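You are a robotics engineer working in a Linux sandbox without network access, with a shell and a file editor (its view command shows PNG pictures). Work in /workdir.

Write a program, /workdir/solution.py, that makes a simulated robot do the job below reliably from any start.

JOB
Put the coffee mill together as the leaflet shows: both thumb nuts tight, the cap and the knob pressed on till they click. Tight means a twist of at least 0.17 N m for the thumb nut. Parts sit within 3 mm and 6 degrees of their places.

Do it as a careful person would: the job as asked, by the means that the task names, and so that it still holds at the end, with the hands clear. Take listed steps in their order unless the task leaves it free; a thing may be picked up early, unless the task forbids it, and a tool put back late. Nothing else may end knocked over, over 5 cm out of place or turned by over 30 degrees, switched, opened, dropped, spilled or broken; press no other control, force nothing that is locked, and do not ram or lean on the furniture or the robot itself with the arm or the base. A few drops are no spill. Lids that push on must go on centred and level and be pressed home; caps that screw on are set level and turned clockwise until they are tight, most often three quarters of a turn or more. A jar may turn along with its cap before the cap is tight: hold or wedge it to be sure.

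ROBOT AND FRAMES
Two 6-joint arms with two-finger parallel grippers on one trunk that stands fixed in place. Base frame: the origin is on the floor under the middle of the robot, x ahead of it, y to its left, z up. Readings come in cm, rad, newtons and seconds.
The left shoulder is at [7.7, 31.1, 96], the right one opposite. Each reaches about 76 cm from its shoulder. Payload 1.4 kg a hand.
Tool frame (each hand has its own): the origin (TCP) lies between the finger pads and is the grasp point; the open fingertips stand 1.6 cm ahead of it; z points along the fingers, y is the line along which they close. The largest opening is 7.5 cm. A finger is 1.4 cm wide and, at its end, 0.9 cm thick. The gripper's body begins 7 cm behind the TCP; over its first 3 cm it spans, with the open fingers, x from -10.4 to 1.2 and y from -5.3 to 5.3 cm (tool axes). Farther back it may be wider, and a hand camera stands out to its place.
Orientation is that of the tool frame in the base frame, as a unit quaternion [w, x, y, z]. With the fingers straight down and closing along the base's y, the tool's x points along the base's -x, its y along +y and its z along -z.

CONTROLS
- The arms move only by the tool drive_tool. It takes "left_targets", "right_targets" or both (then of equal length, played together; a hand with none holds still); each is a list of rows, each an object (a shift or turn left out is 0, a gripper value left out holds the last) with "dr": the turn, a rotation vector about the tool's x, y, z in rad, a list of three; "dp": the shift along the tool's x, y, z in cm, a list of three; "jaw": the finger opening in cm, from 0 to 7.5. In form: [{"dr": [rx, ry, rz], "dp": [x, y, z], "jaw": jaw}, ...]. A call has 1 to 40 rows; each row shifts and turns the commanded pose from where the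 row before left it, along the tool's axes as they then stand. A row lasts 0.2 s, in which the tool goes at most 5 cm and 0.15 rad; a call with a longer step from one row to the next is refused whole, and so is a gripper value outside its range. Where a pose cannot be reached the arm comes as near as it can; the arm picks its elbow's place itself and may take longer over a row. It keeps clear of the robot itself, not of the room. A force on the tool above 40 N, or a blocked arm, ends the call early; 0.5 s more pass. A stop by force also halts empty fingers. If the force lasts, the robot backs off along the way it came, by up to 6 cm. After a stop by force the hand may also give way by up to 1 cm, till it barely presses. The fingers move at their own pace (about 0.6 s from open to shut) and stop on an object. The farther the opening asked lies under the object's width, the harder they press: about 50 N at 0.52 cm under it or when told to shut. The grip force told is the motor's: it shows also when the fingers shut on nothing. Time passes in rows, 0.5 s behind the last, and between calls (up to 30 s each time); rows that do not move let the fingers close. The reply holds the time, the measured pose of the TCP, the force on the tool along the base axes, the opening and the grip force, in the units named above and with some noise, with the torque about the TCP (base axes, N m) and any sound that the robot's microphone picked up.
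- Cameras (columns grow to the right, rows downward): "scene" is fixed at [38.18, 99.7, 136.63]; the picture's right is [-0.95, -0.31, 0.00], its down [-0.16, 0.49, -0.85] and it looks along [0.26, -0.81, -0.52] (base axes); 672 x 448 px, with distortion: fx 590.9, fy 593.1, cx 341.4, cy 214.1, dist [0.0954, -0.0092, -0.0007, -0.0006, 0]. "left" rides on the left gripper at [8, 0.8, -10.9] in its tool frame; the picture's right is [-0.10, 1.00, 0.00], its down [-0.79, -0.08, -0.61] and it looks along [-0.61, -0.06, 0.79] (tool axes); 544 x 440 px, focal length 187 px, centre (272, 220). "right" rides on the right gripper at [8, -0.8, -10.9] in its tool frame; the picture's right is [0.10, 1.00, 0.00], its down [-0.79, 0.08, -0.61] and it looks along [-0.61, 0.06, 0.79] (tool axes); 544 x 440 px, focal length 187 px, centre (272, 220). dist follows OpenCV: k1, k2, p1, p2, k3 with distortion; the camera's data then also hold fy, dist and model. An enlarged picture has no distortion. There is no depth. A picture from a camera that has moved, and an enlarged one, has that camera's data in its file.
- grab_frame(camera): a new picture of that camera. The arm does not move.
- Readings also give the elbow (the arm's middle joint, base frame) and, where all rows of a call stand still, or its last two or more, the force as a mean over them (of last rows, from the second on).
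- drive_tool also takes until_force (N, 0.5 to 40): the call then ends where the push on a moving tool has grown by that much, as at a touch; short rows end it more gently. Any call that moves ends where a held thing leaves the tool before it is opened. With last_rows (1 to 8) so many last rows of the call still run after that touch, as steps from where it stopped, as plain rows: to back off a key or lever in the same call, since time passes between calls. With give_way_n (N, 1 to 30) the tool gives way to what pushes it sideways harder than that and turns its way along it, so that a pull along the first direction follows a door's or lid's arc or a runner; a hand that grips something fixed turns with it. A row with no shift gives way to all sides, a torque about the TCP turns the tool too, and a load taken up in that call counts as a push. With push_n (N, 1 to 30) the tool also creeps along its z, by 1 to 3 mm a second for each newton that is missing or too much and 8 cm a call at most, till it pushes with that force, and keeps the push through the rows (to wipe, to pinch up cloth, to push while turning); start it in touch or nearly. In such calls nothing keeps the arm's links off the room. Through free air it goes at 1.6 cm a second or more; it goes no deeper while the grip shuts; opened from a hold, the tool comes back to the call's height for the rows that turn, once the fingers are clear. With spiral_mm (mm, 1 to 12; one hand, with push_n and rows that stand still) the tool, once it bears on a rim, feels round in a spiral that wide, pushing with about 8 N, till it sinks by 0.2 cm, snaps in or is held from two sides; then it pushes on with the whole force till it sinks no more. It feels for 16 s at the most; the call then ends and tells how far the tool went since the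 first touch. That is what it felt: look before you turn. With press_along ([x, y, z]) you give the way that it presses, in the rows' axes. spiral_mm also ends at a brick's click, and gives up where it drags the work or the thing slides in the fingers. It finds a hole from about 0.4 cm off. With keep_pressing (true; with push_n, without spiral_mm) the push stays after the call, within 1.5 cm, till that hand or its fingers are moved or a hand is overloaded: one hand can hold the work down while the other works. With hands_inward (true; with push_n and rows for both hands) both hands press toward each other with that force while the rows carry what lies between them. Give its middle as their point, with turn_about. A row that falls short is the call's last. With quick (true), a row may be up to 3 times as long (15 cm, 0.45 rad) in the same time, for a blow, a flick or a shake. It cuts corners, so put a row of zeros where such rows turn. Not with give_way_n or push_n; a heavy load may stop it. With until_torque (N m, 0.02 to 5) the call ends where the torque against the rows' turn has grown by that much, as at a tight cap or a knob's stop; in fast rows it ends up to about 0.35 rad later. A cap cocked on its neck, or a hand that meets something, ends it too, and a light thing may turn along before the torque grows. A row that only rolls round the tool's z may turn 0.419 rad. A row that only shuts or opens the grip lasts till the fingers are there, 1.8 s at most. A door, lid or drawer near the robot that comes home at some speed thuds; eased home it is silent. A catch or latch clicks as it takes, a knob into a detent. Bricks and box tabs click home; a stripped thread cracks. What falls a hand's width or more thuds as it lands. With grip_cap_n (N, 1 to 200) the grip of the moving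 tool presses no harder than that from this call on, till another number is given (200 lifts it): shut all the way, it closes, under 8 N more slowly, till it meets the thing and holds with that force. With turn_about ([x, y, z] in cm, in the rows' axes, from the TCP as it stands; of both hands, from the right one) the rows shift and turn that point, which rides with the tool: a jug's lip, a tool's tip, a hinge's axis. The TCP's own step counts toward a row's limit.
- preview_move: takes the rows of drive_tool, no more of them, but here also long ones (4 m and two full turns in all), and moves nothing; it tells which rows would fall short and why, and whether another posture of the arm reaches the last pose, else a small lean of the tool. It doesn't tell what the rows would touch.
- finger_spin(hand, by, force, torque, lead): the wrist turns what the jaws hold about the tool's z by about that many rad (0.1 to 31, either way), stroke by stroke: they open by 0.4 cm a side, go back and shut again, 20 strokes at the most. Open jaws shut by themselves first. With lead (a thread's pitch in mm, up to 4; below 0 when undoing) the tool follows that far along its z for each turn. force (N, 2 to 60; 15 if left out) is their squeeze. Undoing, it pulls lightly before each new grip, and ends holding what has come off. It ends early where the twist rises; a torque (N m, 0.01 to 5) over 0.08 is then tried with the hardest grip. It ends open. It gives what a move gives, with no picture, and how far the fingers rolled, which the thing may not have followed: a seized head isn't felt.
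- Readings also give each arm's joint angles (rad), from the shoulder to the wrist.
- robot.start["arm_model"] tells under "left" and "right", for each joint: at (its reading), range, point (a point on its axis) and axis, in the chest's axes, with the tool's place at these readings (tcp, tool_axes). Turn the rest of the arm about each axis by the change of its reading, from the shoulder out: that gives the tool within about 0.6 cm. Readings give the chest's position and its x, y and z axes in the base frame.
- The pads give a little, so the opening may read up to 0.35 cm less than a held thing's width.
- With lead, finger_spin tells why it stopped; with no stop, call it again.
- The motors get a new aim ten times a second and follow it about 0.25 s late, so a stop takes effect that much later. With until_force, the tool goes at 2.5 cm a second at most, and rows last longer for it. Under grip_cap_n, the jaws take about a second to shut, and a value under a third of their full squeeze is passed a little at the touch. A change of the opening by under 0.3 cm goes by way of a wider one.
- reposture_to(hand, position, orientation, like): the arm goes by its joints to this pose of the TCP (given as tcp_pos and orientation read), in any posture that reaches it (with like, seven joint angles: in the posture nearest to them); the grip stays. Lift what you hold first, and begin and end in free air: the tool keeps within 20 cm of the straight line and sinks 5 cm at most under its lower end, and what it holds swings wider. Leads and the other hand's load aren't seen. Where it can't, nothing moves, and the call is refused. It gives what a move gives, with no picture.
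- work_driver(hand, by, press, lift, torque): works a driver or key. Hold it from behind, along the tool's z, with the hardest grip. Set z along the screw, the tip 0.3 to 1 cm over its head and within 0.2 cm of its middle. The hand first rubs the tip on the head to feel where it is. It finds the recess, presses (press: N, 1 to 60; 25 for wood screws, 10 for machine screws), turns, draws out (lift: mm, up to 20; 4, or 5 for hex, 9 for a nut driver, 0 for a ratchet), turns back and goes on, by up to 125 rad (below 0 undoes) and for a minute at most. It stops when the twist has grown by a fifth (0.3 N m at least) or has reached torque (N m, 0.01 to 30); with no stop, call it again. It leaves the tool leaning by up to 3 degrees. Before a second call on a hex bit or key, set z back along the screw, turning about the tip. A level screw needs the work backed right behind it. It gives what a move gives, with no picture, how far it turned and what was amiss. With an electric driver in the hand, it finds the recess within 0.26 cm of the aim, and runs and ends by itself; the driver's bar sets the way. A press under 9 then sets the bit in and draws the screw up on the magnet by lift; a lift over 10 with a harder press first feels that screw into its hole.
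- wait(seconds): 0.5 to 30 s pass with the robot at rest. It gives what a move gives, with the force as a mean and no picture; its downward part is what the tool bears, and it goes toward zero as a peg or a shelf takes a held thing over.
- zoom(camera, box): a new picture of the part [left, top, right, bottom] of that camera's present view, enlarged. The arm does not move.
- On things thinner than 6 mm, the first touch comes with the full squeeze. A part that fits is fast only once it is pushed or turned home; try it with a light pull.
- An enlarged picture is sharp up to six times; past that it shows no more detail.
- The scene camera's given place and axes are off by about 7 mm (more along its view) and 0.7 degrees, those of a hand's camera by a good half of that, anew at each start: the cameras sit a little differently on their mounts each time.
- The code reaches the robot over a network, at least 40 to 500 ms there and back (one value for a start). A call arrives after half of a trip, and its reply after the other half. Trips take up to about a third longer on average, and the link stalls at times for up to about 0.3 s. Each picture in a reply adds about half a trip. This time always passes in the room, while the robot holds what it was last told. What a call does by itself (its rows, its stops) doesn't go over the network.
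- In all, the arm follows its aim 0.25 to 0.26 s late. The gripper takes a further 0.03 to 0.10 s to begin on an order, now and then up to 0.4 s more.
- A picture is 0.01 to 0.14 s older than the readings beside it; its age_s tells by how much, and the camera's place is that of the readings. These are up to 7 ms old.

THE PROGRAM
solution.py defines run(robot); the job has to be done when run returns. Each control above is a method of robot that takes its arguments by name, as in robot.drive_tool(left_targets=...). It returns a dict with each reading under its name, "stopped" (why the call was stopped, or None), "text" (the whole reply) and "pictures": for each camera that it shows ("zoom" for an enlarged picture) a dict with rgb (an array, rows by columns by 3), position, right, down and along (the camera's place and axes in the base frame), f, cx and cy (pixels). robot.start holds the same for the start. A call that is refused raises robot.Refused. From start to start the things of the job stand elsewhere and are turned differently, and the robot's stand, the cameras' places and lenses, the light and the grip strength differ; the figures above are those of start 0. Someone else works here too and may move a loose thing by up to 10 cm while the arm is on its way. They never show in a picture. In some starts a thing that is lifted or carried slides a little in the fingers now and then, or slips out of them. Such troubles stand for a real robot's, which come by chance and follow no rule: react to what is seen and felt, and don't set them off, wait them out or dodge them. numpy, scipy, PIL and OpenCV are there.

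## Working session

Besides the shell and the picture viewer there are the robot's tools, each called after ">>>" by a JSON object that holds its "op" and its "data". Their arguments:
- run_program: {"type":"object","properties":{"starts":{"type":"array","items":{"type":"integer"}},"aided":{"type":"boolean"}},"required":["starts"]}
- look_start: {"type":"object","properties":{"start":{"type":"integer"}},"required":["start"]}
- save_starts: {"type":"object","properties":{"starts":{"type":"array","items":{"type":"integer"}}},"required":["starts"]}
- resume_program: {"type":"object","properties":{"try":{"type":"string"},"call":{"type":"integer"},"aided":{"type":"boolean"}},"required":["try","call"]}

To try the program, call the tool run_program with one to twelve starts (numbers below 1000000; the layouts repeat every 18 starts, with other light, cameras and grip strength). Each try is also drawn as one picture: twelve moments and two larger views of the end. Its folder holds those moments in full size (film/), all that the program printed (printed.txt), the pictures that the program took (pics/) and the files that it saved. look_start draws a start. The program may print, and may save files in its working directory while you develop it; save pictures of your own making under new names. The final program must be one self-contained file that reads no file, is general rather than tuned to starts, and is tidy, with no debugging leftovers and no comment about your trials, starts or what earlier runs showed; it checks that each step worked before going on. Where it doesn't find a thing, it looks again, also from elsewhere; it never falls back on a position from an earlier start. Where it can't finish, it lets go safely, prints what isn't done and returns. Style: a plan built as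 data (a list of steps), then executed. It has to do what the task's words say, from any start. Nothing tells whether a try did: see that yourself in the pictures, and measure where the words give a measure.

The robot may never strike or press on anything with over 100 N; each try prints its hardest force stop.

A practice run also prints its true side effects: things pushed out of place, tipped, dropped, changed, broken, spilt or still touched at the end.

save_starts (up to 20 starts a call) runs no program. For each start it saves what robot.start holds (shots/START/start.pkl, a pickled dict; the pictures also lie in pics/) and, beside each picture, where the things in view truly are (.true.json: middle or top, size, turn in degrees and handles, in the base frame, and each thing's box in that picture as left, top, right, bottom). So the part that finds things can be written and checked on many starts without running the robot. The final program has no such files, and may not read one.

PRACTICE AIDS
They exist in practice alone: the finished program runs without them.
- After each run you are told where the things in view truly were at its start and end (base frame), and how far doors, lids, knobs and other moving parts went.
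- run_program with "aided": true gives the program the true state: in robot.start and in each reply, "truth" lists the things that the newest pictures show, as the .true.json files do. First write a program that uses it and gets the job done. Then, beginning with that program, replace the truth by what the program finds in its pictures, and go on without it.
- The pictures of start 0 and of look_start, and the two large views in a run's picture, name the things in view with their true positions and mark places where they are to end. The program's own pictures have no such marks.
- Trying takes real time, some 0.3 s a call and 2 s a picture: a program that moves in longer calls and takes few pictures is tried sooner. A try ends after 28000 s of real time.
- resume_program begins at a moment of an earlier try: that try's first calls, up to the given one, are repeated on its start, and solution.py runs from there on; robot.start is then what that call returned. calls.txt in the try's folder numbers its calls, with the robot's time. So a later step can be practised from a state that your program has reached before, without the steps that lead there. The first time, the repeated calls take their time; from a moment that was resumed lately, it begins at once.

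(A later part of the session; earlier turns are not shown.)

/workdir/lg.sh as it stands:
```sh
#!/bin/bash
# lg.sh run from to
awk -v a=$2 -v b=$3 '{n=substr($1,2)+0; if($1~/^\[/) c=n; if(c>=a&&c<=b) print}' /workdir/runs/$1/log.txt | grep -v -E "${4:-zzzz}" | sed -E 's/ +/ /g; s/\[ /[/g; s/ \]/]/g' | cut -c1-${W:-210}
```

>>> {"op": "run_program", "data": {"starts": [90,93,95,96,97,98,100,101,102,103,105,107]}}

```text
start 90: the program ran to its end; ended at 2484 s after 1584 calls; force stops 0; side effects: none; picture: runs/031_start90/film.png
truly, at the start (base frame, cm): coffee mill middle [51.6, 11.5, 79.6], turned -89.0 degrees; grounds cup middle [48.3, 44.3, 76.6], turned -88.0 degrees; mill spindle middle [67.1, 31.5, 81.4], turned -88.0 degrees; cone burr middle [57.6, 31.1, 76.3], turned -88.0 degrees; coil spring middle [59.3, 40.2, 75.7], turned -88.0 degrees; ring burr middle [47.6, 30.8, 76.0], turned -88.0 degrees; bean hopper middle [63.6, -16.3, 77.2], turned -91.0 degrees; hopper cover middle [53.7, -11.2, 75.5], turned -91.0 degrees; setting ring middle [43.5, -27.2, 75.1], turned -91.0 degrees; mill crank middle [43.6, -17.5, 76.8], turned -91.0 degrees; thumb nut middle [65.6, 46.9, 75.3], turned -88.0 degrees; thumb nut middle [65.8, 40.4, 75.3], turned -88.0 degrees; spindle cap middle [53.6, -18.7, 75.3], turned -91.0 degrees; crank knob middle [53.5, -25.7, 76.3], turned -91.0 degrees; crank tray middle [53.6, -18.2, 74.9], turned -91.0 degrees; duster middle [47.4, 62.4, 74.7]
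truly, at the end (base frame, cm): coffee mill middle [51.6, 11.5, 79.6], turned -89.0 degrees; grounds cup middle [49.1, 11.5, 77.5], turned -89.0 degrees; bean hopper middle [51.7, 11.5, 86.2], turned -89.0 degrees; hopper cover middle [51.7, 11.4, 89.4], turned -71.0 degrees; setting ring middle [51.7, 11.4, 91.1], turned -101.0 degrees; mill crank middle [51.8, 7.8, 92.9], turned -89.0 degrees; thumb nut middle [51.7, 5.5, 84.7], turned -113.0 degrees; thumb nut middle [51.5, 17.5, 84.7], turned 154.0 degrees; spindle cap middle [51.7, 11.3, 93.8], turned -59.0 degrees; crank knob middle [51.8, 4.0, 94.0], turned -47.0 degrees; burr tray middle [55.8, 38.1, 75.1], turned -88.0 degrees; duster middle [47.4, 62.4, 74.7]; crank tray middle [53.6, -18.2, 74.9], turned -91.0 degrees
The mill is put together.

start 93: the program ran to its end; ended at 2138 s after 1178 calls; force stops 0; side effects: none; picture: runs/031_start93/film.png
truly, at the start (base frame, cm): coffee mill middle [53.0, 9.3, 79.6], turned -89.0 degrees; grounds cup middle [45.9, 43.7, 76.6], turned -85.0 degrees; mill spindle middle [65.4, 31.9, 81.4], turned -85.0 degrees; cone burr middle [55.9, 31.1, 76.3], turned -85.0 degrees; coil spring middle [57.1, 40.2, 75.7], turned -85.0 degrees; ring burr middle [46.0, 30.2, 76.0], turned -85.0 degrees; bean hopper middle [64.4, -13.8, 77.2], turned -87.0 degrees; hopper cover middle [54.2, -9.2, 75.5], turned -87.0 degrees; setting ring middle [44.9, -25.9, 75.1], turned -87.0 degrees; mill crank middle [44.5, -16.2, 76.8], turned -87.0 degrees; thumb nut middle [63.0, 47.3, 75.3], turned -85.0 degrees; thumb nut middle [63.6, 40.8, 75.3], turned -85.0 degrees; spindle cap middle [54.5, -16.7, 75.3], turned -87.0 degrees; crank knob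 middle [54.8, -23.7, 76.3], turned -87.0 degrees; duster middle [47.4, 62.4, 74.7]; burr tray middle [53.8, 37.9, 75.1], turned -85.0 degrees
truly, at the end (base frame, cm): coffee mill middle [52.9, 9.2, 79.6], turned -89.0 degrees; grounds cup middle [50.4, 9.2, 77.5], turned -89.0 degrees; bean hopper middle [52.9, 9.1, 86.2], turned -90.0 degrees; hopper cover middle [52.9, 9.1, 89.4], turned -76.0 degrees; setting ring middle [52.9, 9.1, 91.1], turned -47.0 degrees; mill crank middle [52.8, 5.5, 92.9], turned -91.0 degrees; thumb nut middle [52.9, 15.2, 84.7], turned 156.0 degrees; thumb nut middle [53.0, 3.2, 84.7], turned 133.0 degrees; spindle cap middle [52.9, 9.0, 93.8], turned -75.0 degrees; crank knob middle [52.8, 1.7, 94.0], turned -56.0 degrees; burr tray middle [53.8, 38.0, 75.1], turned -85.0 degrees; duster middle [47.4, 62.4, 74.7]; crank tray middle [54.5, -16.2, 74.9], turned -88.0 degrees
The mill is put together.

start 95: the program ran to its end; ended at 2071 s after 1184 calls; force stops 0; side effects: none; picture: runs/031_start95/film.png
truly, at the start (base frame, cm): coffee mill middle [52.2, 11.8, 79.6], turned -94.0 degrees; grounds cup middle [41.0, 41.9, 76.6], turned -90.0 degrees; mill spindle middle [59.3, 28.3, 81.4], turned -90.0 degrees; cone burr middle [49.8, 28.4, 76.3], turned -90.0 degrees; coil spring middle [51.8, 37.4, 75.7], turned -90.0 degrees; ring burr middle [39.8, 28.4, 76.0], turned -90.0 degrees; bean hopper middle [58.0, -12.1, 77.2], turned -88.0 degrees; hopper cover middle [47.8, -7.5, 75.5], turned -88.0 degrees; setting ring middle [38.5, -24.1, 75.1], turned -88.0 degrees; mill crank middle [38.1, -14.4, 76.8], turned -88.0 degrees; thumb nut middle [58.4, 43.8, 75.3], turned -90.0 degrees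; thumb nut middle [58.3, 37.3, 75.3], turned -90.0 degrees; spindle cap middle [48.1, -15.0, 75.3], turned -88.0 degrees; crank knob middle [48.4, -22.0, 76.3], turned -88.0 degrees; crank tray middle [48.1, -14.5, 74.9], turned -88.0 degrees; duster middle [42.4, 62.4, 74.7]
truly, at the end (base frame, cm): coffee mill middle [52.2, 11.8, 79.6], turned -94.0 degrees; grounds cup middle [49.6, 11.9, 77.5], turned -94.0 degrees; bean hopper middle [52.2, 11.8, 86.2], turned -93.0 degrees; hopper cover middle [52.1, 11.7, 89.4], turned -65.0 degrees; setting ring middle [52.1, 11.7, 91.1], turned -52.0 degrees; mill crank middle [51.8, 8.0, 92.9], turned -94.0 degrees; thumb nut middle [52.6, 17.8, 84.7], turned 151.0 degrees; thumb nut middle [51.8, 5.8, 84.7], turned -123.0 degrees; spindle cap middle [52.1, 11.5, 93.8], turned -60.0 degrees; crank knob middle [51.6, 4.3, 94.0], turned -63.0 degrees; burr tray middle [48.3, 35.4, 75.1], turned -90.0 degrees; duster middle [42.4, 62.4, 74.7]; crank tray middle [48.1, -14.5, 74.9], turned -88.0 degrees
fit thumb nut: the thumb nut is not where it was
fit thumb nut: the thumb nut is not to be made out in the fingers
fit thumb nut: the thumb nut does not go in
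The mill is put together.

start 96: the program ran to its end; ended at 2196 s after 1445 calls; force stops 0; side effects: none; picture: runs/031_start96/film.png
truly, at the start (base frame, cm): coffee mill middle [54.9, 4.8, 79.6], turned -117.0 degrees; grounds cup middle [46.3, 41.3, 76.6], turned -91.0 degrees; mill spindle middle [64.4, 27.6, 81.4], turned -91.0 degrees; cone burr middle [54.9, 27.7, 76.3], turned -91.0 degrees; coil spring middle [57.0, 36.7, 75.7], turned -91.0 degrees; ring burr middle [44.9, 27.8, 76.0], turned -91.0 degrees; bean hopper middle [64.4, -20.1, 77.2], turned -85.0 degrees; hopper cover middle [54.0, -16.0, 75.5], turned -85.0 degrees; setting ring middle [45.5, -33.1, 75.1], turned -85.0 degrees; mill crank middle [44.7, -23.4, 76.8], turned -85.0 degrees; thumb nut middle [63.6, 43.1, 75.3], turned -91.0 degrees; thumb nut middle [63.5, 36.6, 75.3], turned -91.0 degrees; spindle cap middle [54.7, -23.5, 75.3], turned -85.0 degrees; crank knob middle [55.3, -30.5, 76.3], turned -85.0 degrees; duster middle [47.4, 57.4, 74.7]; burr tray middle [53.5, 34.7, 75.1], turned -91.0 degrees
truly, at the end (base frame, cm): coffee mill middle [54.8, 4.8, 79.6], turned -117.0 degrees; grounds cup middle [52.5, 6.0, 77.5], turned -117.0 degrees; bean hopper middle [54.8, 4.8, 86.2], turned -116.0 degrees; hopper cover middle [54.8, 4.7, 89.4], turned -73.0 degrees; setting ring middle [54.7, 4.6, 91.1], turned -2.0 degrees; mill crank middle [52.9, 1.6, 92.9], turned -120.0 degrees; thumb nut middle [52.1, -0.5, 84.7], turned -135.0 degrees; thumb nut middle [57.6, 10.2, 84.7], turned 144.0 degrees; spindle cap middle [54.7, 4.5, 93.9], turned -68.0 degrees; crank knob middle [50.9, -1.7, 93.9], turned -48.0 degrees; duster middle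 [47.4, 57.4, 74.7]; burr tray middle [53.5, 34.7, 75.1], turned -91.0 degrees; crank tray middle [54.7, -23.0, 74.9], turned -85.0 degrees
The mill is put together.

start 97: the program ran to its end; ended at 2058 s after 1054 calls; force stops 0; side effects: none; picture: runs/031_start97/film.png
truly, at the start (base frame, cm): coffee mill middle [55.1, 9.2, 79.6], turned -100.0 degrees; grounds cup middle [45.8, 40.9, 76.6], turned -89.0 degrees; mill spindle middle [64.3, 27.6, 81.4], turned -89.0 degrees; cone burr middle [54.8, 27.5, 76.3], turned -89.0 degrees; coil spring middle [56.7, 36.5, 75.7], turned -89.0 degrees; ring burr middle [44.8, 27.4, 76.0], turned -89.0 degrees; bean hopper middle [64.4, -20.8, 77.2], turned -90.0 degrees; hopper cover middle [54.4, -15.9, 75.5], turned -90.0 degrees; setting ring middle [44.4, -32.1, 75.1], turned -90.0 degrees; mill crank middle [44.4, -22.4, 76.8], turned -90.0 degrees; thumb nut middle [63.2, 43.1, 75.3], turned -89.0 degrees; thumb nut middle [63.2, 36.6, 75.3], turned -89.0 degrees; spindle cap middle [54.4, -23.4, 75.3], turned -90.0 degrees; crank knob middle [54.4, -30.4, 76.3], turned -90.0 degrees; duster middle [47.4, 57.4, 74.7]; burr tray middle [53.2, 34.5, 75.1], turned -89.0 degrees
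truly, at the end (base frame, cm): coffee mill middle [55.2, 9.2, 79.6], turned -100.0 degrees; grounds cup middle [52.6, 9.5, 77.5], turned -100.0 degrees; bean hopper middle [55.1, 9.1, 86.2], turned -100.0 degrees; hopper cover middle [55.2, 8.9, 89.4], turned -70.0 degrees; setting ring middle [55.2, 8.9, 91.1], turned -113.0 degrees; mill crank middle [54.5, 5.3, 92.9], turned -101.0 degrees; thumb nut middle [56.2, 15.1, 84.7], turned 144.0 degrees; thumb nut middle [54.1, 3.2, 84.7], turned -89.0 degrees; spindle cap middle [55.1, 8.8, 93.8], turned -51.0 degrees; crank knob middle [53.8, 1.6, 94.0], turned -55.0 degrees; duster middle [47.4, 57.4, 74.7]; burr tray middle [53.3, 34.5, 75.1], turned -89.0 degrees; crank tray middle [54.4, -22.9, 74.9], turned -90.0 degrees
press_on spindle cap: the right arm stopped: stopped in row 2 (right hand): the arm was blocked; the commanded pose is now the measured one
The mill is put together.

start 98: the program ran to its end; ended at 1826 s after 1074 calls; force stops 0; side effects: none; picture: runs/031_start98/film.png
truly, at the start (base frame, cm): coffee mill middle [52.8, 3.4, 79.6], turned -98.0 degrees; grounds cup middle [47.2, 38.2, 76.6], turned -81.0 degrees; mill spindle middle [67.5, 27.8, 81.4], turned -81.0 degrees; cone burr middle [58.1, 26.3, 76.3], turned -81.0 degrees; coil spring middle [58.6, 35.5, 75.7], turned -81.0 degrees; ring burr middle [48.2, 24.7, 76.0], turned -81.0 degrees; bean hopper middle [63.6, -19.3, 77.2], turned -89.0 degrees; hopper cover middle [53.5, -14.4, 75.5], turned -89.0 degrees; setting ring middle [43.7, -30.7, 75.1], turned -89.0 degrees; mill crank middle [43.6, -21.0, 76.8], turned -89.0 degrees; thumb nut middle [64.0, 42.9, 75.3], turned -81.0 degrees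; thumb nut middle [65.0, 36.5, 75.3], turned -81.0 degrees; spindle cap middle [53.6, -21.9, 75.3], turned -89.0 degrees; crank knob middle [53.7, -28.9, 76.3], turned -89.0 degrees; duster middle [47.4, 57.4, 74.7]; burr tray middle [55.5, 32.9, 75.1], turned -81.0 degrees
truly, at the end (base frame, cm): coffee mill middle [52.8, 3.4, 79.6], turned -98.0 degrees; grounds cup middle [50.3, 3.7, 77.5], turned -98.0 degrees; bean hopper middle [52.9, 3.4, 86.2], turned -98.0 degrees; hopper cover middle [52.8, 3.3, 89.4], turned -79.0 degrees; setting ring middle [52.9, 3.3, 91.1], turned 18.0 degrees; mill crank middle [52.3, -0.2, 92.9], turned -99.0 degrees; thumb nut middle [53.7, 9.4, 84.7], turned 162.0 degrees; thumb nut middle [52.0, -2.5, 84.7], turned -82.0 degrees; spindle cap middle [52.8, 3.3, 93.8], turned -66.0 degrees; crank knob middle [51.7, -3.9, 94.0], turned -56.0 degrees; duster middle [47.4, 57.4, 74.7]; burr tray middle [55.5, 32.9, 75.1], turned -81.0 degrees; crank tray middle [53.6, -21.4, 74.9], turned -89.0 degrees
press_on crank knob: the crank knob is not where it was
The mill is put together.

start 100: the program ran to its end; ended at 1807 s after 1156 calls; force stops 0; side effects: none; picture: runs/031_start100/film.png
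truly, at the start (base frame, cm): coffee mill middle [51.5, 14.0, 79.6], turned -78.0 degrees; grounds cup middle [40.8, 46.7, 76.6], turned -89.0 degrees; mill spindle middle [59.4, 33.6, 81.4], turned -89.0 degrees; cone burr middle [49.9, 33.4, 76.3], turned -89.0 degrees; coil spring middle [51.7, 42.5, 75.7], turned -89.0 degrees; ring burr middle [39.9, 33.2, 76.0], turned -89.0 degrees; bean hopper middle [62.7, -14.2, 77.2], turned -93.0 degrees; hopper cover middle [53.0, -8.8, 75.5], turned -93.0 degrees; setting ring middle [42.3, -24.5, 75.1], turned -93.0 degrees; mill crank middle [42.7, -14.8, 76.8], turned -93.0 degrees; thumb nut middle [58.1, 49.1, 75.3], turned -89.0 degrees; thumb nut middle [58.2, 42.6, 75.3], turned -89.0 degrees; spindle cap middle [52.6, -16.3, 75.3], turned -93.0 degrees; crank knob middle [52.3, -23.2, 76.3], turned -93.0 degrees; duster middle [42.4, 62.4, 74.7]; burr tray middle [48.3, 40.4, 75.1], turned -89.0 degrees
truly, at the end (base frame, cm): coffee mill middle [51.5, 14.0, 79.6], turned -78.0 degrees; grounds cup middle [49.0, 13.5, 77.5], turned -78.0 degrees; bean hopper middle [51.5, 14.0, 86.2], turned -78.0 degrees; hopper cover middle [51.6, 13.9, 89.4], turned -73.0 degrees; setting ring middle [51.5, 13.8, 91.1], turned -39.0 degrees; mill crank middle [52.3, 10.3, 92.9], turned -78.0 degrees; thumb nut middle [52.8, 8.1, 84.7], turned 152.0 degrees; thumb nut middle [50.3, 19.9, 84.7], turned 167.0 degrees; spindle cap middle [51.6, 13.7, 93.8], turned -72.0 degrees; crank knob middle [53.1, 6.6, 94.0], turned -56.0 degrees; burr tray middle [48.2, 40.4, 75.1], turned -89.0 degrees; duster middle [42.4, 62.4, 74.7]; crank tray middle [52.6, -15.8, 74.9], turned -93.0 degrees
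tighten thumb nut: the fingers came off the thumb nut
The mill is put together.

start 101: the program ran to its end; ended at 1645 s after 955 calls; force stops 0; side effects: none; picture: runs/031_start101/film.png
truly, at the start (base frame, cm): coffee mill middle [52.1, 14.8, 79.6], turned -93.0 degrees; grounds cup middle [41.8, 45.4, 76.6], turned -89.0 degrees; mill spindle middle [60.3, 32.1, 81.4], turned -89.0 degrees; cone burr middle [50.8, 32.0, 76.3], turned -89.0 degrees; coil spring middle [52.7, 41.0, 75.7], turned -89.0 degrees; ring burr middle [40.8, 31.9, 76.0], turned -89.0 degrees; bean hopper middle [62.2, -15.5, 77.2], turned -88.0 degrees; hopper cover middle [52.0, -10.8, 75.5], turned -88.0 degrees; setting ring middle [42.5, -27.3, 75.1], turned -88.0 degrees; mill crank middle [42.2, -17.6, 76.8], turned -88.0 degrees; thumb nut middle [59.1, 47.5, 75.3], turned -89.0 degrees; thumb nut middle [59.2, 41.0, 75.3], turned -89.0 degrees; spindle cap middle [52.2, -18.3, 75.3], turned -88.0 degrees; crank knob middle [52.4, -25.3, 76.3], turned -88.0 degrees; duster middle [42.4, 62.4, 74.7]; burr tray middle [49.2, 38.9, 75.1], turned -89.0 degrees
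truly, at the end (base frame, cm): coffee mill middle [52.0, 14.8, 79.6], turned -94.0 degrees; grounds cup middle [49.4, 14.9, 77.5], turned -94.0 degrees; mill spindle middle [52.0, 14.8, 87.0], turned -91.0 degrees; coil spring middle [51.9, 14.7, 87.0], turned -120.0 degrees; ring burr middle [52.0, 14.8, 83.4], turned -94.0 degrees; bean hopper middle [52.0, 14.8, 86.2], turned -93.0 degrees; hopper cover middle [52.0, -10.8, 75.5], turned -88.0 degrees; setting ring middle [42.5, -27.3, 75.1], turned -88.0 degrees; mill crank middle [42.2, -17.6, 76.8], turned -88.0 degrees; thumb nut middle [52.4, 20.8, 84.7], turned 149.0 degrees; thumb nut middle [51.6, 8.8, 85.3], turned -116.0 degrees; spindle cap middle [52.2, -18.3, 75.3], turned -88.0 degrees; crank knob middle [52.4, -25.3, 76.3], turned -88.0 degrees; burr tray middle [49.2, 38.9, 75.1], turned -89.0 degrees; duster middle [42.4, 62.4, 74.7]; crank tray middle [52.2, -17.8, 74.9], turned -88.0 degrees
fit thumb nut: the left arm does not reach that far
fit thumb nut: the left arm does not reach that far
fit thumb nut: the thumb nut is not where it was
fit thumb nut: no hand can stand the thumb nut up
fit thumb nut: no hand can stand the thumb nut up
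fit thumb nut: no hand can stand the thumb nut up
Not done: fit thumb nut, tighten thumb nut, fit hopper cover, fit setting ring, fit crank, press_on spindle cap, press_on crank knob

start 102: the program ran to its end; ended at 2328 s after 1707 calls; force stops 0; side effects: none; picture: runs/031_start102/film.png
truly, at the start (base frame, cm): coffee mill middle [51.2, 16.5, 79.6], turned -72.0 degrees; grounds cup middle [43.6, 50.3, 76.6], turned -91.0 degrees; mill spindle middle [61.8, 36.5, 81.4], turned -91.0 degrees; cone burr middle [52.3, 36.7, 76.3], turned -91.0 degrees; coil spring middle [54.4, 45.6, 75.7], turned -91.0 degrees; ring burr middle [42.3, 36.8, 76.0], turned -91.0 degrees; bean hopper middle [62.1, -11.1, 77.2], turned -95.0 degrees; hopper cover middle [52.6, -5.3, 75.5], turned -95.0 degrees; setting ring middle [41.2, -20.6, 75.1], turned -95.0 degrees; mill crank middle [42.1, -10.9, 76.8], turned -95.0 degrees; thumb nut middle [61.0, 52.0, 75.3], turned -91.0 degrees; thumb nut middle [60.9, 45.5, 75.3], turned -91.0 degrees; spindle cap middle [51.9, -12.8, 75.3], turned -95.0 degrees; crank knob middle [51.3, -19.7, 76.3], turned -95.0 degrees; crank tray middle [52.0, -12.3, 74.9], turned -95.0 degrees; duster middle [42.4, 67.4, 74.7]
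truly, at the end (base frame, cm): coffee mill middle [51.2, 16.5, 79.6], turned -72.0 degrees; grounds cup middle [48.8, 15.7, 77.5], turned -71.0 degrees; bean hopper middle [51.2, 16.4, 86.2], turned -72.0 degrees; hopper cover middle [51.2, 16.4, 89.4], turned -69.0 degrees; setting ring middle [51.2, 16.4, 91.1], turned -29.0 degrees; mill crank middle [52.3, 13.0, 92.9], turned -73.0 degrees; thumb nut middle [53.1, 10.8, 84.7], turned 174.0 degrees; thumb nut middle [49.3, 22.2, 84.7], turned 151.0 degrees; spindle cap middle [51.3, 16.3, 93.8], turned -67.0 degrees; crank knob middle [53.4, 9.3, 94.0], turned -62.0 degrees; burr tray middle [50.9, 43.7, 75.1], turned -91.0 degrees; duster middle [42.4, 67.4, 74.7]; crank tray middle [52.0, -12.3, 74.9], turned -95.0 degrees
fit thumb nut: the thumb nut does not go in
The mill is put together.

start 103: the program ran to its end; ended at 2284 s after 1326 calls; force stops 0; side effects: none; picture: runs/031_start103/film.png
truly, at the start (base frame, cm): coffee mill middle [50.8, 14.5, 79.6], turned -90.0 degrees; grounds cup middle [43.2, 46.6, 76.6], turned -90.0 degrees; mill spindle middle [61.6, 33.1, 81.4], turned -90.0 degrees; cone burr middle [52.1, 33.1, 76.3], turned -90.0 degrees; coil spring middle [54.1, 42.1, 75.7], turned -90.0 degrees; ring burr middle [42.1, 33.0, 76.0], turned -90.0 degrees; bean hopper middle [60.2, -16.3, 77.2], turned -92.0 degrees; hopper cover middle [50.4, -11.0, 75.5], turned -92.0 degrees; setting ring middle [39.8, -26.8, 75.1], turned -92.0 degrees; mill crank middle [40.2, -17.1, 76.8], turned -92.0 degrees; thumb nut middle [60.5, 48.6, 75.3], turned -90.0 degrees; thumb nut middle [60.6, 42.1, 75.3], turned -90.0 degrees; spindle cap middle [50.1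, -18.5, 75.3], turned -92.0 degrees; crank knob middle [49.9, -25.5, 76.3], turned -92.0 degrees; duster middle [42.4, 62.4, 74.7]; burr tray middle [50.6, 40.1, 75.1], turned -90.0 degrees
truly, at the end (base frame, cm): coffee mill middle [50.8, 14.5, 79.6], turned -90.0 degrees; grounds cup middle [48.2, 14.4, 77.5], turned -90.0 degrees; bean hopper middle [50.8, 14.5, 86.2], turned -90.0 degrees; hopper cover middle [50.8, 14.4, 89.4], turned -64.0 degrees; setting ring middle [50.8, 14.4, 91.1], turned -12.0 degrees; mill crank middle [50.7, 10.8, 92.9], turned -90.0 degrees; thumb nut middle [50.8, 20.5, 84.7], turned 150.0 degrees; thumb nut middle [50.8, 8.5, 84.7], turned 126.0 degrees; spindle cap middle [50.8, 14.3, 93.8], turned -65.0 degrees; crank knob middle [50.7, 7.0, 94.0], turned -72.0 degrees; burr tray middle [50.6, 40.1, 75.1], turned -90.0 degrees; duster middle [42.4, 62.4, 74.7]; crank tray middle [50.2, -18.0, 74.9], turned -92.0 degrees
press_on crank knob: the crank knob is not where it was
The mill is put together.

start 105: the program ran to its end; ended at 2487 s after 1273 calls; force stops 0; side effects: none; picture: runs/031_start105/film.png
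truly, at the start (base frame, cm): coffee mill middle [52.7, 4.5, 79.6], turned -80.0 degrees; grounds cup middle [46.4, 37.3, 76.6], turned -92.0 degrees; mill spindle middle [64.3, 23.3, 81.4], turned -92.0 degrees; cone burr middle [54.9, 23.6, 76.3], turned -92.0 degrees; coil spring middle [57.1, 32.5, 75.7], turned -92.0 degrees; ring burr middle [44.9, 23.9, 76.0], turned -92.0 degrees; bean hopper middle [64.4, -19.8, 77.2], turned -81.0 degrees; hopper cover middle [53.7, -16.4, 75.5], turned -81.0 degrees; setting ring middle [46.3, -33.9, 75.1], turned -81.0 degrees; mill crank middle [44.9, -24.3, 76.8], turned -81.0 degrees; thumb nut middle [63.8, 38.8, 75.3], turned -92.0 degrees; thumb nut middle [63.6, 32.3, 75.3], turned -92.0 degrees; spindle cap middle [54.9, -23.8, 75.3], turned -81.0 degrees; crank knob middle [56.0, -30.7, 76.3], turned -81.0 degrees; duster middle [47.4, 57.4, 74.7]; burr tray middle [53.6, 30.6, 75.1], turned -92.0 degrees
truly, at the end (base frame, cm): coffee mill middle [52.7, 4.4, 79.6], turned -80.0 degrees; grounds cup middle [50.2, 4.1, 77.5], turned -80.0 degrees; bean hopper middle [52.7, 4.4, 86.2], turned -80.0 degrees; hopper cover middle [52.7, 4.3, 89.4], turned -72.0 degrees; setting ring middle [52.7, 4.3, 91.1], turned -1.0 degrees; mill crank middle [53.4, 0.7, 92.9], turned -79.0 degrees; thumb nut middle [51.7, 10.3, 84.7], turned 150.0 degrees; thumb nut middle [53.8, -1.5, 84.7], turned -52.0 degrees; spindle cap middle [52.7, 4.2, 93.8], turned -40.0 degrees; crank knob middle [54.1, -3.0, 94.0], turned -46.0 degrees; duster middle [47.4, 57.4, 74.7]; burr tray middle [53.6, 30.6, 75.1], turned -92.0 degrees; crank tray middle [54.8, -23.3, 74.9], turned -81.0 degrees
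fit ring burr: the ring burr is not where it was
fit ring burr: the part slipped out of the left hand
fit thumb nut: the left arm does not reach that far
fit thumb nut: the thumb nut does not go in
fit crank: the part slipped out of the left hand
fit crank: the fingers did not get hold of the crank
fit crank: the crank is not where it was
The mill is put together.

start 107: the program ran to its end; ended at 2054 s after 1141 calls; force stops 0; side effects: none; picture: runs/031_start107/film.png
truly, at the start (base frame, cm): coffee mill middle [50.2, 20.1, 79.6], turned -79.0 degrees; grounds cup middle [41.3, 51.4, 76.6], turned -91.0 degrees; mill spindle middle [59.5, 37.7, 81.4], turned -91.0 degrees; cone burr middle [50.0, 37.8, 76.3], turned -91.0 degrees; coil spring middle [52.1, 46.8, 75.7], turned -91.0 degrees; ring burr middle [40.0, 37.9, 76.0], turned -91.0 degrees; bean hopper middle [59.0, -8.1, 77.2], turned -87.0 degrees; hopper cover middle [48.8, -3.7, 75.5], turned -87.0 degrees; setting ring middle [39.7, -20.4, 75.1], turned -87.0 degrees; mill crank middle [39.2, -10.7, 76.8], turned -87.0 degrees; thumb nut middle [58.7, 53.2, 75.3], turned -91.0 degrees; thumb nut middle [58.6, 46.7, 75.3], turned -91.0 degrees; spindle cap middle [49.2, -11.2, 75.3], turned -87.0 degrees; crank knob middle [49.6, -18.1, 76.3], turned -87.0 degrees; burr tray middle [48.6, 44.8, 75.1], turned -91.0 degrees; crank tray middle [49.2, -10.7, 74.9], turned -87.0 degrees
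truly, at the end (base frame, cm): coffee mill middle [50.2, 20.1, 79.6], turned -79.0 degrees; grounds cup middle [47.7, 19.6, 77.5], turned -79.0 degrees; ring burr middle [50.2, 20.1, 83.4], turned -80.0 degrees; bean hopper middle [50.2, 20.0, 86.2], turned -79.0 degrees; hopper cover middle [50.1, 20.1, 89.4], turned -51.0 degrees; setting ring middle [50.2, 20.1, 91.1], turned -48.0 degrees; mill crank middle [50.7, 16.6, 92.9], turned -82.0 degrees; thumb nut middle [49.1, 26.0, 84.7], turned 159.0 degrees; thumb nut middle [51.3, 14.2, 84.7], turned 135.0 degrees; spindle cap middle [50.2, 20.1, 93.8], turned -52.0 degrees; crank knob middle [51.3, 12.9, 94.1], turned -62.0 degrees; burr tray middle [48.6, 44.8, 75.1], turned -91.0 degrees; duster middle [42.4, 67.4, 74.7]; crank tray middle [49.2, -10.7, 74.9], turned -87.0 degrees
fit cone burr: the cone burr is not where it was
The mill is put together.
```

```bash
cd /workdir && grep -n "STEP\|PRINT" runs/031_start101/log.txt | cut -c1-120 | tail -22; tail -5 runs/031_start101/printed.txt
```

```text
58:[33 73s] === STEP fit grounds cup
117:[79 147s] === STEP push_home grounds cup
142:[98 175s] === STEP fit spindle
205:[148 232s] === STEP fit cone burr
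275:[206 301s] === STEP fit ring burr
392:[304 424s] === STEP fit coil spring
460:[360 490s] === STEP fit hopper
525:[407 562s] === STEP fit thumb nut
604:[466 642s] === STEP tighten thumb nut
1136:[780 1262s] === STEP fit thumb nut
1231:[847 1356s] PRINT fit thumb nut: the left arm does not reach that far
1233:[847 1356s] === STEP fit thumb nut
1276:[880 1404s] PRINT fit thumb nut: the left arm does not reach that far
1281:[883 1408s] === STEP fit thumb nut
1295:[892 1424s] PRINT fit thumb nut: the thumb nut is not where it was
1306:[901 1436s] === STEP fit thumb nut
1320:[910 1458s] PRINT fit thumb nut: no hand can stand the thumb nut up
1322:[910 1458s] === STEP fit thumb nut
1357:[937 1557s] PRINT fit thumb nut: no hand can stand the thumb nut up
1359:[937 1557s] === STEP fit thumb nut
1382:[953 1622s] PRINT fit thumb nut: no hand can stand the thumb nut up
1387:[955 1645s] PRINT Not done: fit thumb nut, tighten thumb nut, fit hopper cover, fit setting ring, fit crank, press_
fit thumb nut: the thumb nut is not where it was
fit thumb nut: no hand can stand the thumb nut up
fit thumb nut: no hand can stand the thumb nut up
fit thumb nut: no hand can stand the thumb nut up
Not done: fit thumb nut, tighten thumb nut, fit hopper cover, fit setting ring, fit crank, press_on spindle cap, press_on crank knob
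```

View /workdir/runs/031_start97/film.png

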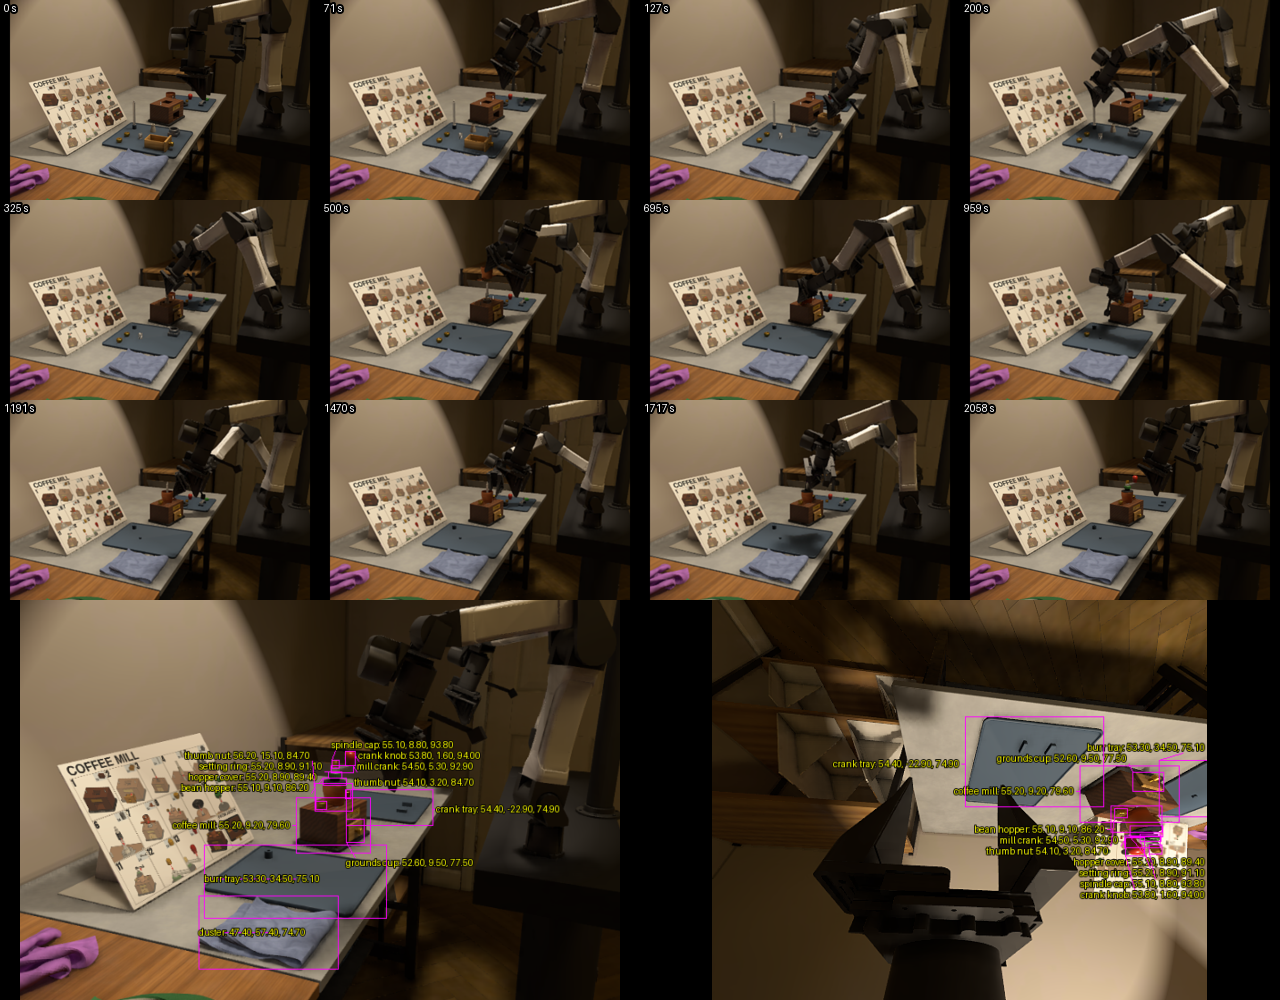

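```bash
cd /workdir && W=200 ./lg.sh 031_start101 780 912 "learn|play|creep" | cut -c1-230
```

```text
[780 1262s] CHECK thumb nut True 0.06 0.64 [-5.96 -0.01 9.91 -1.29 -0.96 0.93]
[780 1262s] STATE thumb nut 780
[780 1262s] === STEP fit thumb nut
[780 1262s] pick thumb nut left score 1.33 tilt 20 heads [15. -75.55]
[780 1262s] route left [[57.0, 41.0, 82.0]] cpu 0.6
[783 1275s] examine thumb nut 0.73 [58.48 41.55 74.54] 15.0 hue [0.27 -0.92]
[784 1276s] resync left moved [0.08 -0.04 -0.32 0.27 -0.05 -0.09]
[786 1279s] settle 0.5 0 [-0.07 0.06 -0.06 0.09 0.27 0.33]
[789 1282s] inspect 0.7721131723373444 inhand [-0.1 -0. -0.01 1.24 0.01 0.17]
[789 1282s] route right [[30.0, -42.0, 100.0]] cpu 0.6
[790 1286s] resync right moved [0. 0. 0. 0. 0. 0.]
[791 1290s] route left [[46.0, 12.0, 98.0], [52.0, 9.0, 93.0], [52.0, 9.0, 89.0]] cpu 4.9
[792 1302s] route right [[27.0, 2.0, 98.0]] cpu 0.6
[797 1308s] inspect 0.6599197981505768 inhand [-0.22 -0.03 -0.02 0.31 1.33 0.32]
[800 1308s] sight {'thumb nut': [0.68, 0.66, 0.68], 'mill': [0.78, 0.85, 0.73]} inhand [-0.2 -0.02 -0.04 0.46 0.42 0.38] part [5.76 -0.05 12.93 0.33 0.53 15.54] guide [0. 0. 0. 0. 0. 0.]
[801 1314s] settle 0.8 1 [-0.12 -0.1 -0.13 -0.15 0.12 -0.19]
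[802 1314s] resync left moved [-0.13 0.03 0.27 -0.32 0.03 -0.01]
[806 1316s] sight {'thumb nut': [0.52, 0.66, 0.74], 'mill': [0.74, 0.84, 0.73]} inhand [-0.18 -0.03 -0.05 0. 0.86 0.25] part [5.93 0.01 11.62 -0.22 0.83 15.3] guide [0. 0. 0. 0. 0. 0.]
[811 1322s] settle 1.0 5 [-0.06 -0. -0.17 0.14 -1.12 -0.23]
[815 1326s] feed 0.02 [1.3 -0.2 3.6]
[816 1326s] inspect 0.832857099922256 inhand [0.31 0.01 -0.34 -12.07 0.53 0.27]
[816 1326s] course False [0.16 -0.58 -0.26 -11.9 -2.55 0.]
[820 1330s] sight {'thumb nut': [0.65, 0.68, 0.68], 'mill': [0.83, 0.87, 0.75]} inhand [-0.09 -0.01 -0.13 1.1 0.29 0.59] part [6.01 -0.02 10.5 0.99 0.56 15.69] guide [0. 0. 0. 0. 0. 0.]
[821 1332s] settle 4.4 1 [0.17 0.01 1.34 -1.31 -1.05 0.05]
[825 1334s] sight {'thumb nut': [0.63, 0.67, 0.73], 'mill': [0.83, 0.86, 0.75]} inhand [-0.09 -0.02 -0.14 0.69 0.65 0.52] part [6.01 -0.03 10.52 0.5 0.8 15.35] guide [0. 0. 0. 0. 0. 0.]
[826 1337s] settle 4.7 1 [0.29 -0.12 1.37 -0.83 -1.42 0.23]
[832 1340s] sight {'thumb nut': [0.64, 0.65, 0.75], 'mill': [0.83, 0.86, 0.74]} inhand [-0.1 -0.02 -0.15 0.75 0.78 -0.24] part [6. -0.04 10.52 0.53 0.94 14.39] guide [0. 0. 0. 0. 0. 0.]
[833 1342s] settle 4.4 1 [0.18 -0.12 1.32 -0.97 -1.66 0.91]
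[837 1344s] sight {'thumb nut': [0.64, 0.65, 0.71], 'mill': [0.83, 0.86, 0.73]} inhand [-0.11 -0.02 -0.14 0.62 0.85 -1.03] part [6.01 -0.04 10.52 0.37 0.98 14.16] guide [0. 0. 0. 0. 0. 0.]
[838 1347s] settle 4.5 1 [0.34 -0.09 1.3 -0.92 -1.53 0.11]
[842 1349s] sight {'thumb nut': [0.66, 0.69, 0.77], 'mill': [0.79, 0.67, 0.73]} inhand [-0.12 -0.01 -0.12 0.52 0.16 -0.99] part [6.06 -0.18 11.75 0.45 0.31 15.63] guide [0. 0. 0. 0. 0. 0.]
[847 1356s] settle 5.3 5 [-0.28 0.21 -0.1 -0.19 0.13 0.11]
[847 1356s] PRINT fit thumb nut: the left arm does not reach that far
[847 1356s] STATE thumb nut 847
[847 1356s] === STEP fit thumb nut
[847 1356s] route right [[30.0, -42.0, 100.0]] cpu 0.7
[848 1357s] resync right moved [-0.01 0. 0.01 0.12 0. -0.12]
[849 1362s] route left [[53.0, 9.0, 90.0]] cpu 0.9
[850 1367s] route right [[37.0, -9.0, 98.0]] cpu 0.6
[855 1372s] inspect 0.6939516031214951 inhand [-0.15 0. -0.08 0.72 -0.27 -0.94]
[858 1372s] sight {'thumb nut': [0.68, 0.66, 0.66], 'mill': [0.72, 0.64, 0.73]} inhand [-0.11 -0. -0.13 -0.02 -0.84 -1.34] part [5.93 -0.2 13.51 0.84 -0.01 89.3] guide [0. 0. 0. 0. 0. 0.]
[859 1378s] settle 0.3 1 [0.06 0.04 -0.09 -0.04 -0.29 0.06]
[860 1378s] resync left moved [0.05 -0.03 1.29 -0.57 0.02 -0.]
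[864 1380s] sight {'thumb nut': [0.64, 0.65, 0.66], 'mill': [0.74, 0.7, 0.74]} inhand [-0.1 0. -0.13 -1.58 -0.14 -0.97] part [6.06 0.07 12.05 0.18 -1.58 90.25] guide [0. 0. 0. 0. 0. 0.]
[870 1387s] settle 0.9 6 [-0.01 -0.02 0.23 0.54 0.38 0.09]
[875 1398s] feed 0.08 [1.2 -0.5 1.7]
[876 1398s] inspect 0.6679527506004393 inhand [-0.12 0.01 -0.12 0.14 -0.34 -1.87]
[876 1398s] course True [-0.03 -0.07 0.06 0.34 0.15 -0.]
[880 1404s] PRINT fit thumb nut: the left arm does not reach that far
[883 1408s] STATE thumb nut 883
[883 1408s] === STEP fit thumb nut
[883 1408s] pick thumb nut right score 2.42 tilt 45 heads [58.3 58.3]
[883 1408s] route left [[46.0, 11.0, 97.0], [30.0, 42.0, 100.0]] cpu 2.2
[884 1419s] route right [[50.0, 5.0, 92.0]] cpu 0.7
[885 1421s] resync right moved [0. -0.01 -0. 0.06 -0. 0.]
[888 1424s] examine thumb nut 0.27 [52.11 8.78 85.04] 58.3 hue [0.43 -1.22]
[889 1424s] examine thumb nut 0.14 [52.92 8.23 84.73] 58.3 hue [0.42 -1.01]
[890 1424s] examine thumb nut 0.07 [51.91 9.14 85.51] 58.3 hue [0.62 -1.14]
[891 1424s] examine thumb nut 0.13 [53.8 7.82 84.24] 58.3 hue [0.43 -0.52]
[892 1424s] examine thumb nut -0.25 [50.97 9.19 85.89] 58.3 hue [0.89 -1.17]
[892 1424s] PRINT fit thumb nut: the thumb nut is not where it was
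[895 1429s] resync left moved [0.1 0.02 -0.03 0.01 0.07 -0.]
[901 1436s] STATE thumb nut 901
[901 1436s] === STEP fit thumb nut
[901 1436s] route left [[36.0, 28.0, 100.0]] cpu 0.4
[905 1439s] examine thumb nut 0.52 [64.92 22.05 75.17] 88.4 hue [0.05 -0.19]
[906 1439s] examine thumb nut 0.4 [58.06 27.11 75.18] -87.9 hue [0.04 -0.18]
[906 1439s] find thumb nut None cpu 14.0
[906 1439s] route right [[41.0, -27.0, 99.0]] cpu 0.5
[910 1458s] examine thumb nut 0.59 [42.97 -17.66 75.25] 3.8 hue [0.05 -0.13]
[910 1458s] find thumb nut [42.97 -17.66 75.25] cpu 9.9
[910 1458s] PRINT fit thumb nut: no hand can stand the thumb nut up
[910 1458s] STATE thumb nut 910
[910 1458s] === STEP fit thumb nut
[910 1458s] route left [[32.0, 42.0, 100.0]] cpu 0.5
```

```bash
cd /workdir && for s in 95 102 105; do echo "#### $s"; grep -n "STEP\|PRINT" runs/031_start$s/log.txt | grep -A1 -B1 "PRINT fit thumb" | cut -c1-100; done; grep -h "pick thumb" runs/031_*/log.txt | cut -c1-100
```

```text
#### 95
792:[541 956s] === STEP fit thumb nut
802:[548 969s] PRINT fit thumb nut: the thumb nut is not where it was
804:[548 969s] === STEP fit thumb nut
896:[616 1084s] PRINT fit thumb nut: the thumb nut is not to be made out in the fingers
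899:[617 1087s] === STEP fit thumb nut
1009:[699 1216s] PRINT fit thumb nut: the thumb nut does not go in
1029:[714 1238s] === STEP fit thumb nut
#### 102
964:[723 1092s] === STEP fit thumb nut
1128:[864 1264s] PRINT fit thumb nut: the thumb nut does not go in
1150:[879 1286s] === STEP fit thumb nut
#### 105
845:[571 1176s] === STEP fit thumb nut
877:[594 1227s] PRINT fit thumb nut: the left arm does not reach that far
879:[594 1227s] === STEP fit thumb nut
1012:[702 1400s] PRINT fit thumb nut: the thumb nut does not go in
1032:[717 1426s] === STEP fit thumb nut
[334 460s] pick thumb nut left score 1.61 tilt 45 heads [ 15.   -52.55]
[539 873s] pick thumb nut left score 1.59 tilt 20 heads [ 15.  -67.3]
[407 562s] pick thumb nut left score 1.49 tilt 45 heads [ 15.   -60.49]
[780 1262s] pick thumb nut left score 1.33 tilt 20 heads [ 15.   -75.55]
[883 1408s] pick thumb nut right score 2.42 tilt 45 heads [58.3 58.3]
[421 575s] pick thumb nut left score 1.68 tilt 35 heads [ 15.   -58.46]
[723 1092s] pick thumb nut left score 0.42 tilt 30 heads [ 15.  -73.3]
[879 1286s] pick thumb nut left score 1.47 tilt 20 heads [-59.63 -58.52]
[352 562s] pick thumb nut left score 1.51 tilt 45 heads [ 15.   -60.33]
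[671 1222s] pick thumb nut left score 1.00 tilt 25 heads [ 15.   -75.51]
[375 717s] pick thumb nut left score 1.73 tilt 40 heads [ 15.   -63.02]
[571 1176s] pick thumb nut left score -3.40 tilt 30 heads [  0.   -63.08]
[717 1426s] pick thumb nut right score 1.25 tilt 40 heads [-29.78  87.4 ]
[355 583s] pick thumb nut left score 1.54 tilt 45 heads [ 30.   -50.54]
[594 1084s] pick thumb nut left score 1.65 tilt 20 heads [ 15.   -65.59]
[545 790s] pick thumb nut left score 1.53 tilt 45 heads [ 15.   -63.19]
[772 1288s] pick thumb nut left score -0.55 tilt 50 heads [15.   27.38]
[355 564s] pick thumb nut left score 1.59 tilt 45 heads [ 15.   -60.24]
[599 1093s] pick thumb nut left score 1.14 tilt 25 heads [ 15.   -75.05]
[342 535s] pick thumb nut left score 1.47 tilt 45 heads [ 15.   -67.43]
[541 956s] pick thumb nut left score 0.82 tilt 20 heads [ -0.   -67.28]
[559 976s] pick thumb nut left score 0.76 tilt 20 heads [  0.   -67.22]
[714 1238s] pick thumb nut right score 1.12 tilt 40 heads [44.98 67.74]
[406 566s] pick thumb nut left score 1.03 tilt 50 heads [ 15.   -69.25]
[695 1090s] pick thumb nut left score 0.90 tilt 50 heads [15.  20.7]
[311 544s] pick thumb nut left score 1.45 tilt 45 heads [ 15.   -70.37]
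[537 1059s] pick thumb nut left score -0.77 tilt 50 heads [ 0.   19.36]
[343 528s] pick thumb nut left score 1.55 tilt 45 heads [ 15.   -68.33]
[553 953s] pick thumb nut left score 0.17 tilt 50 heads [-0.   21.68]
```

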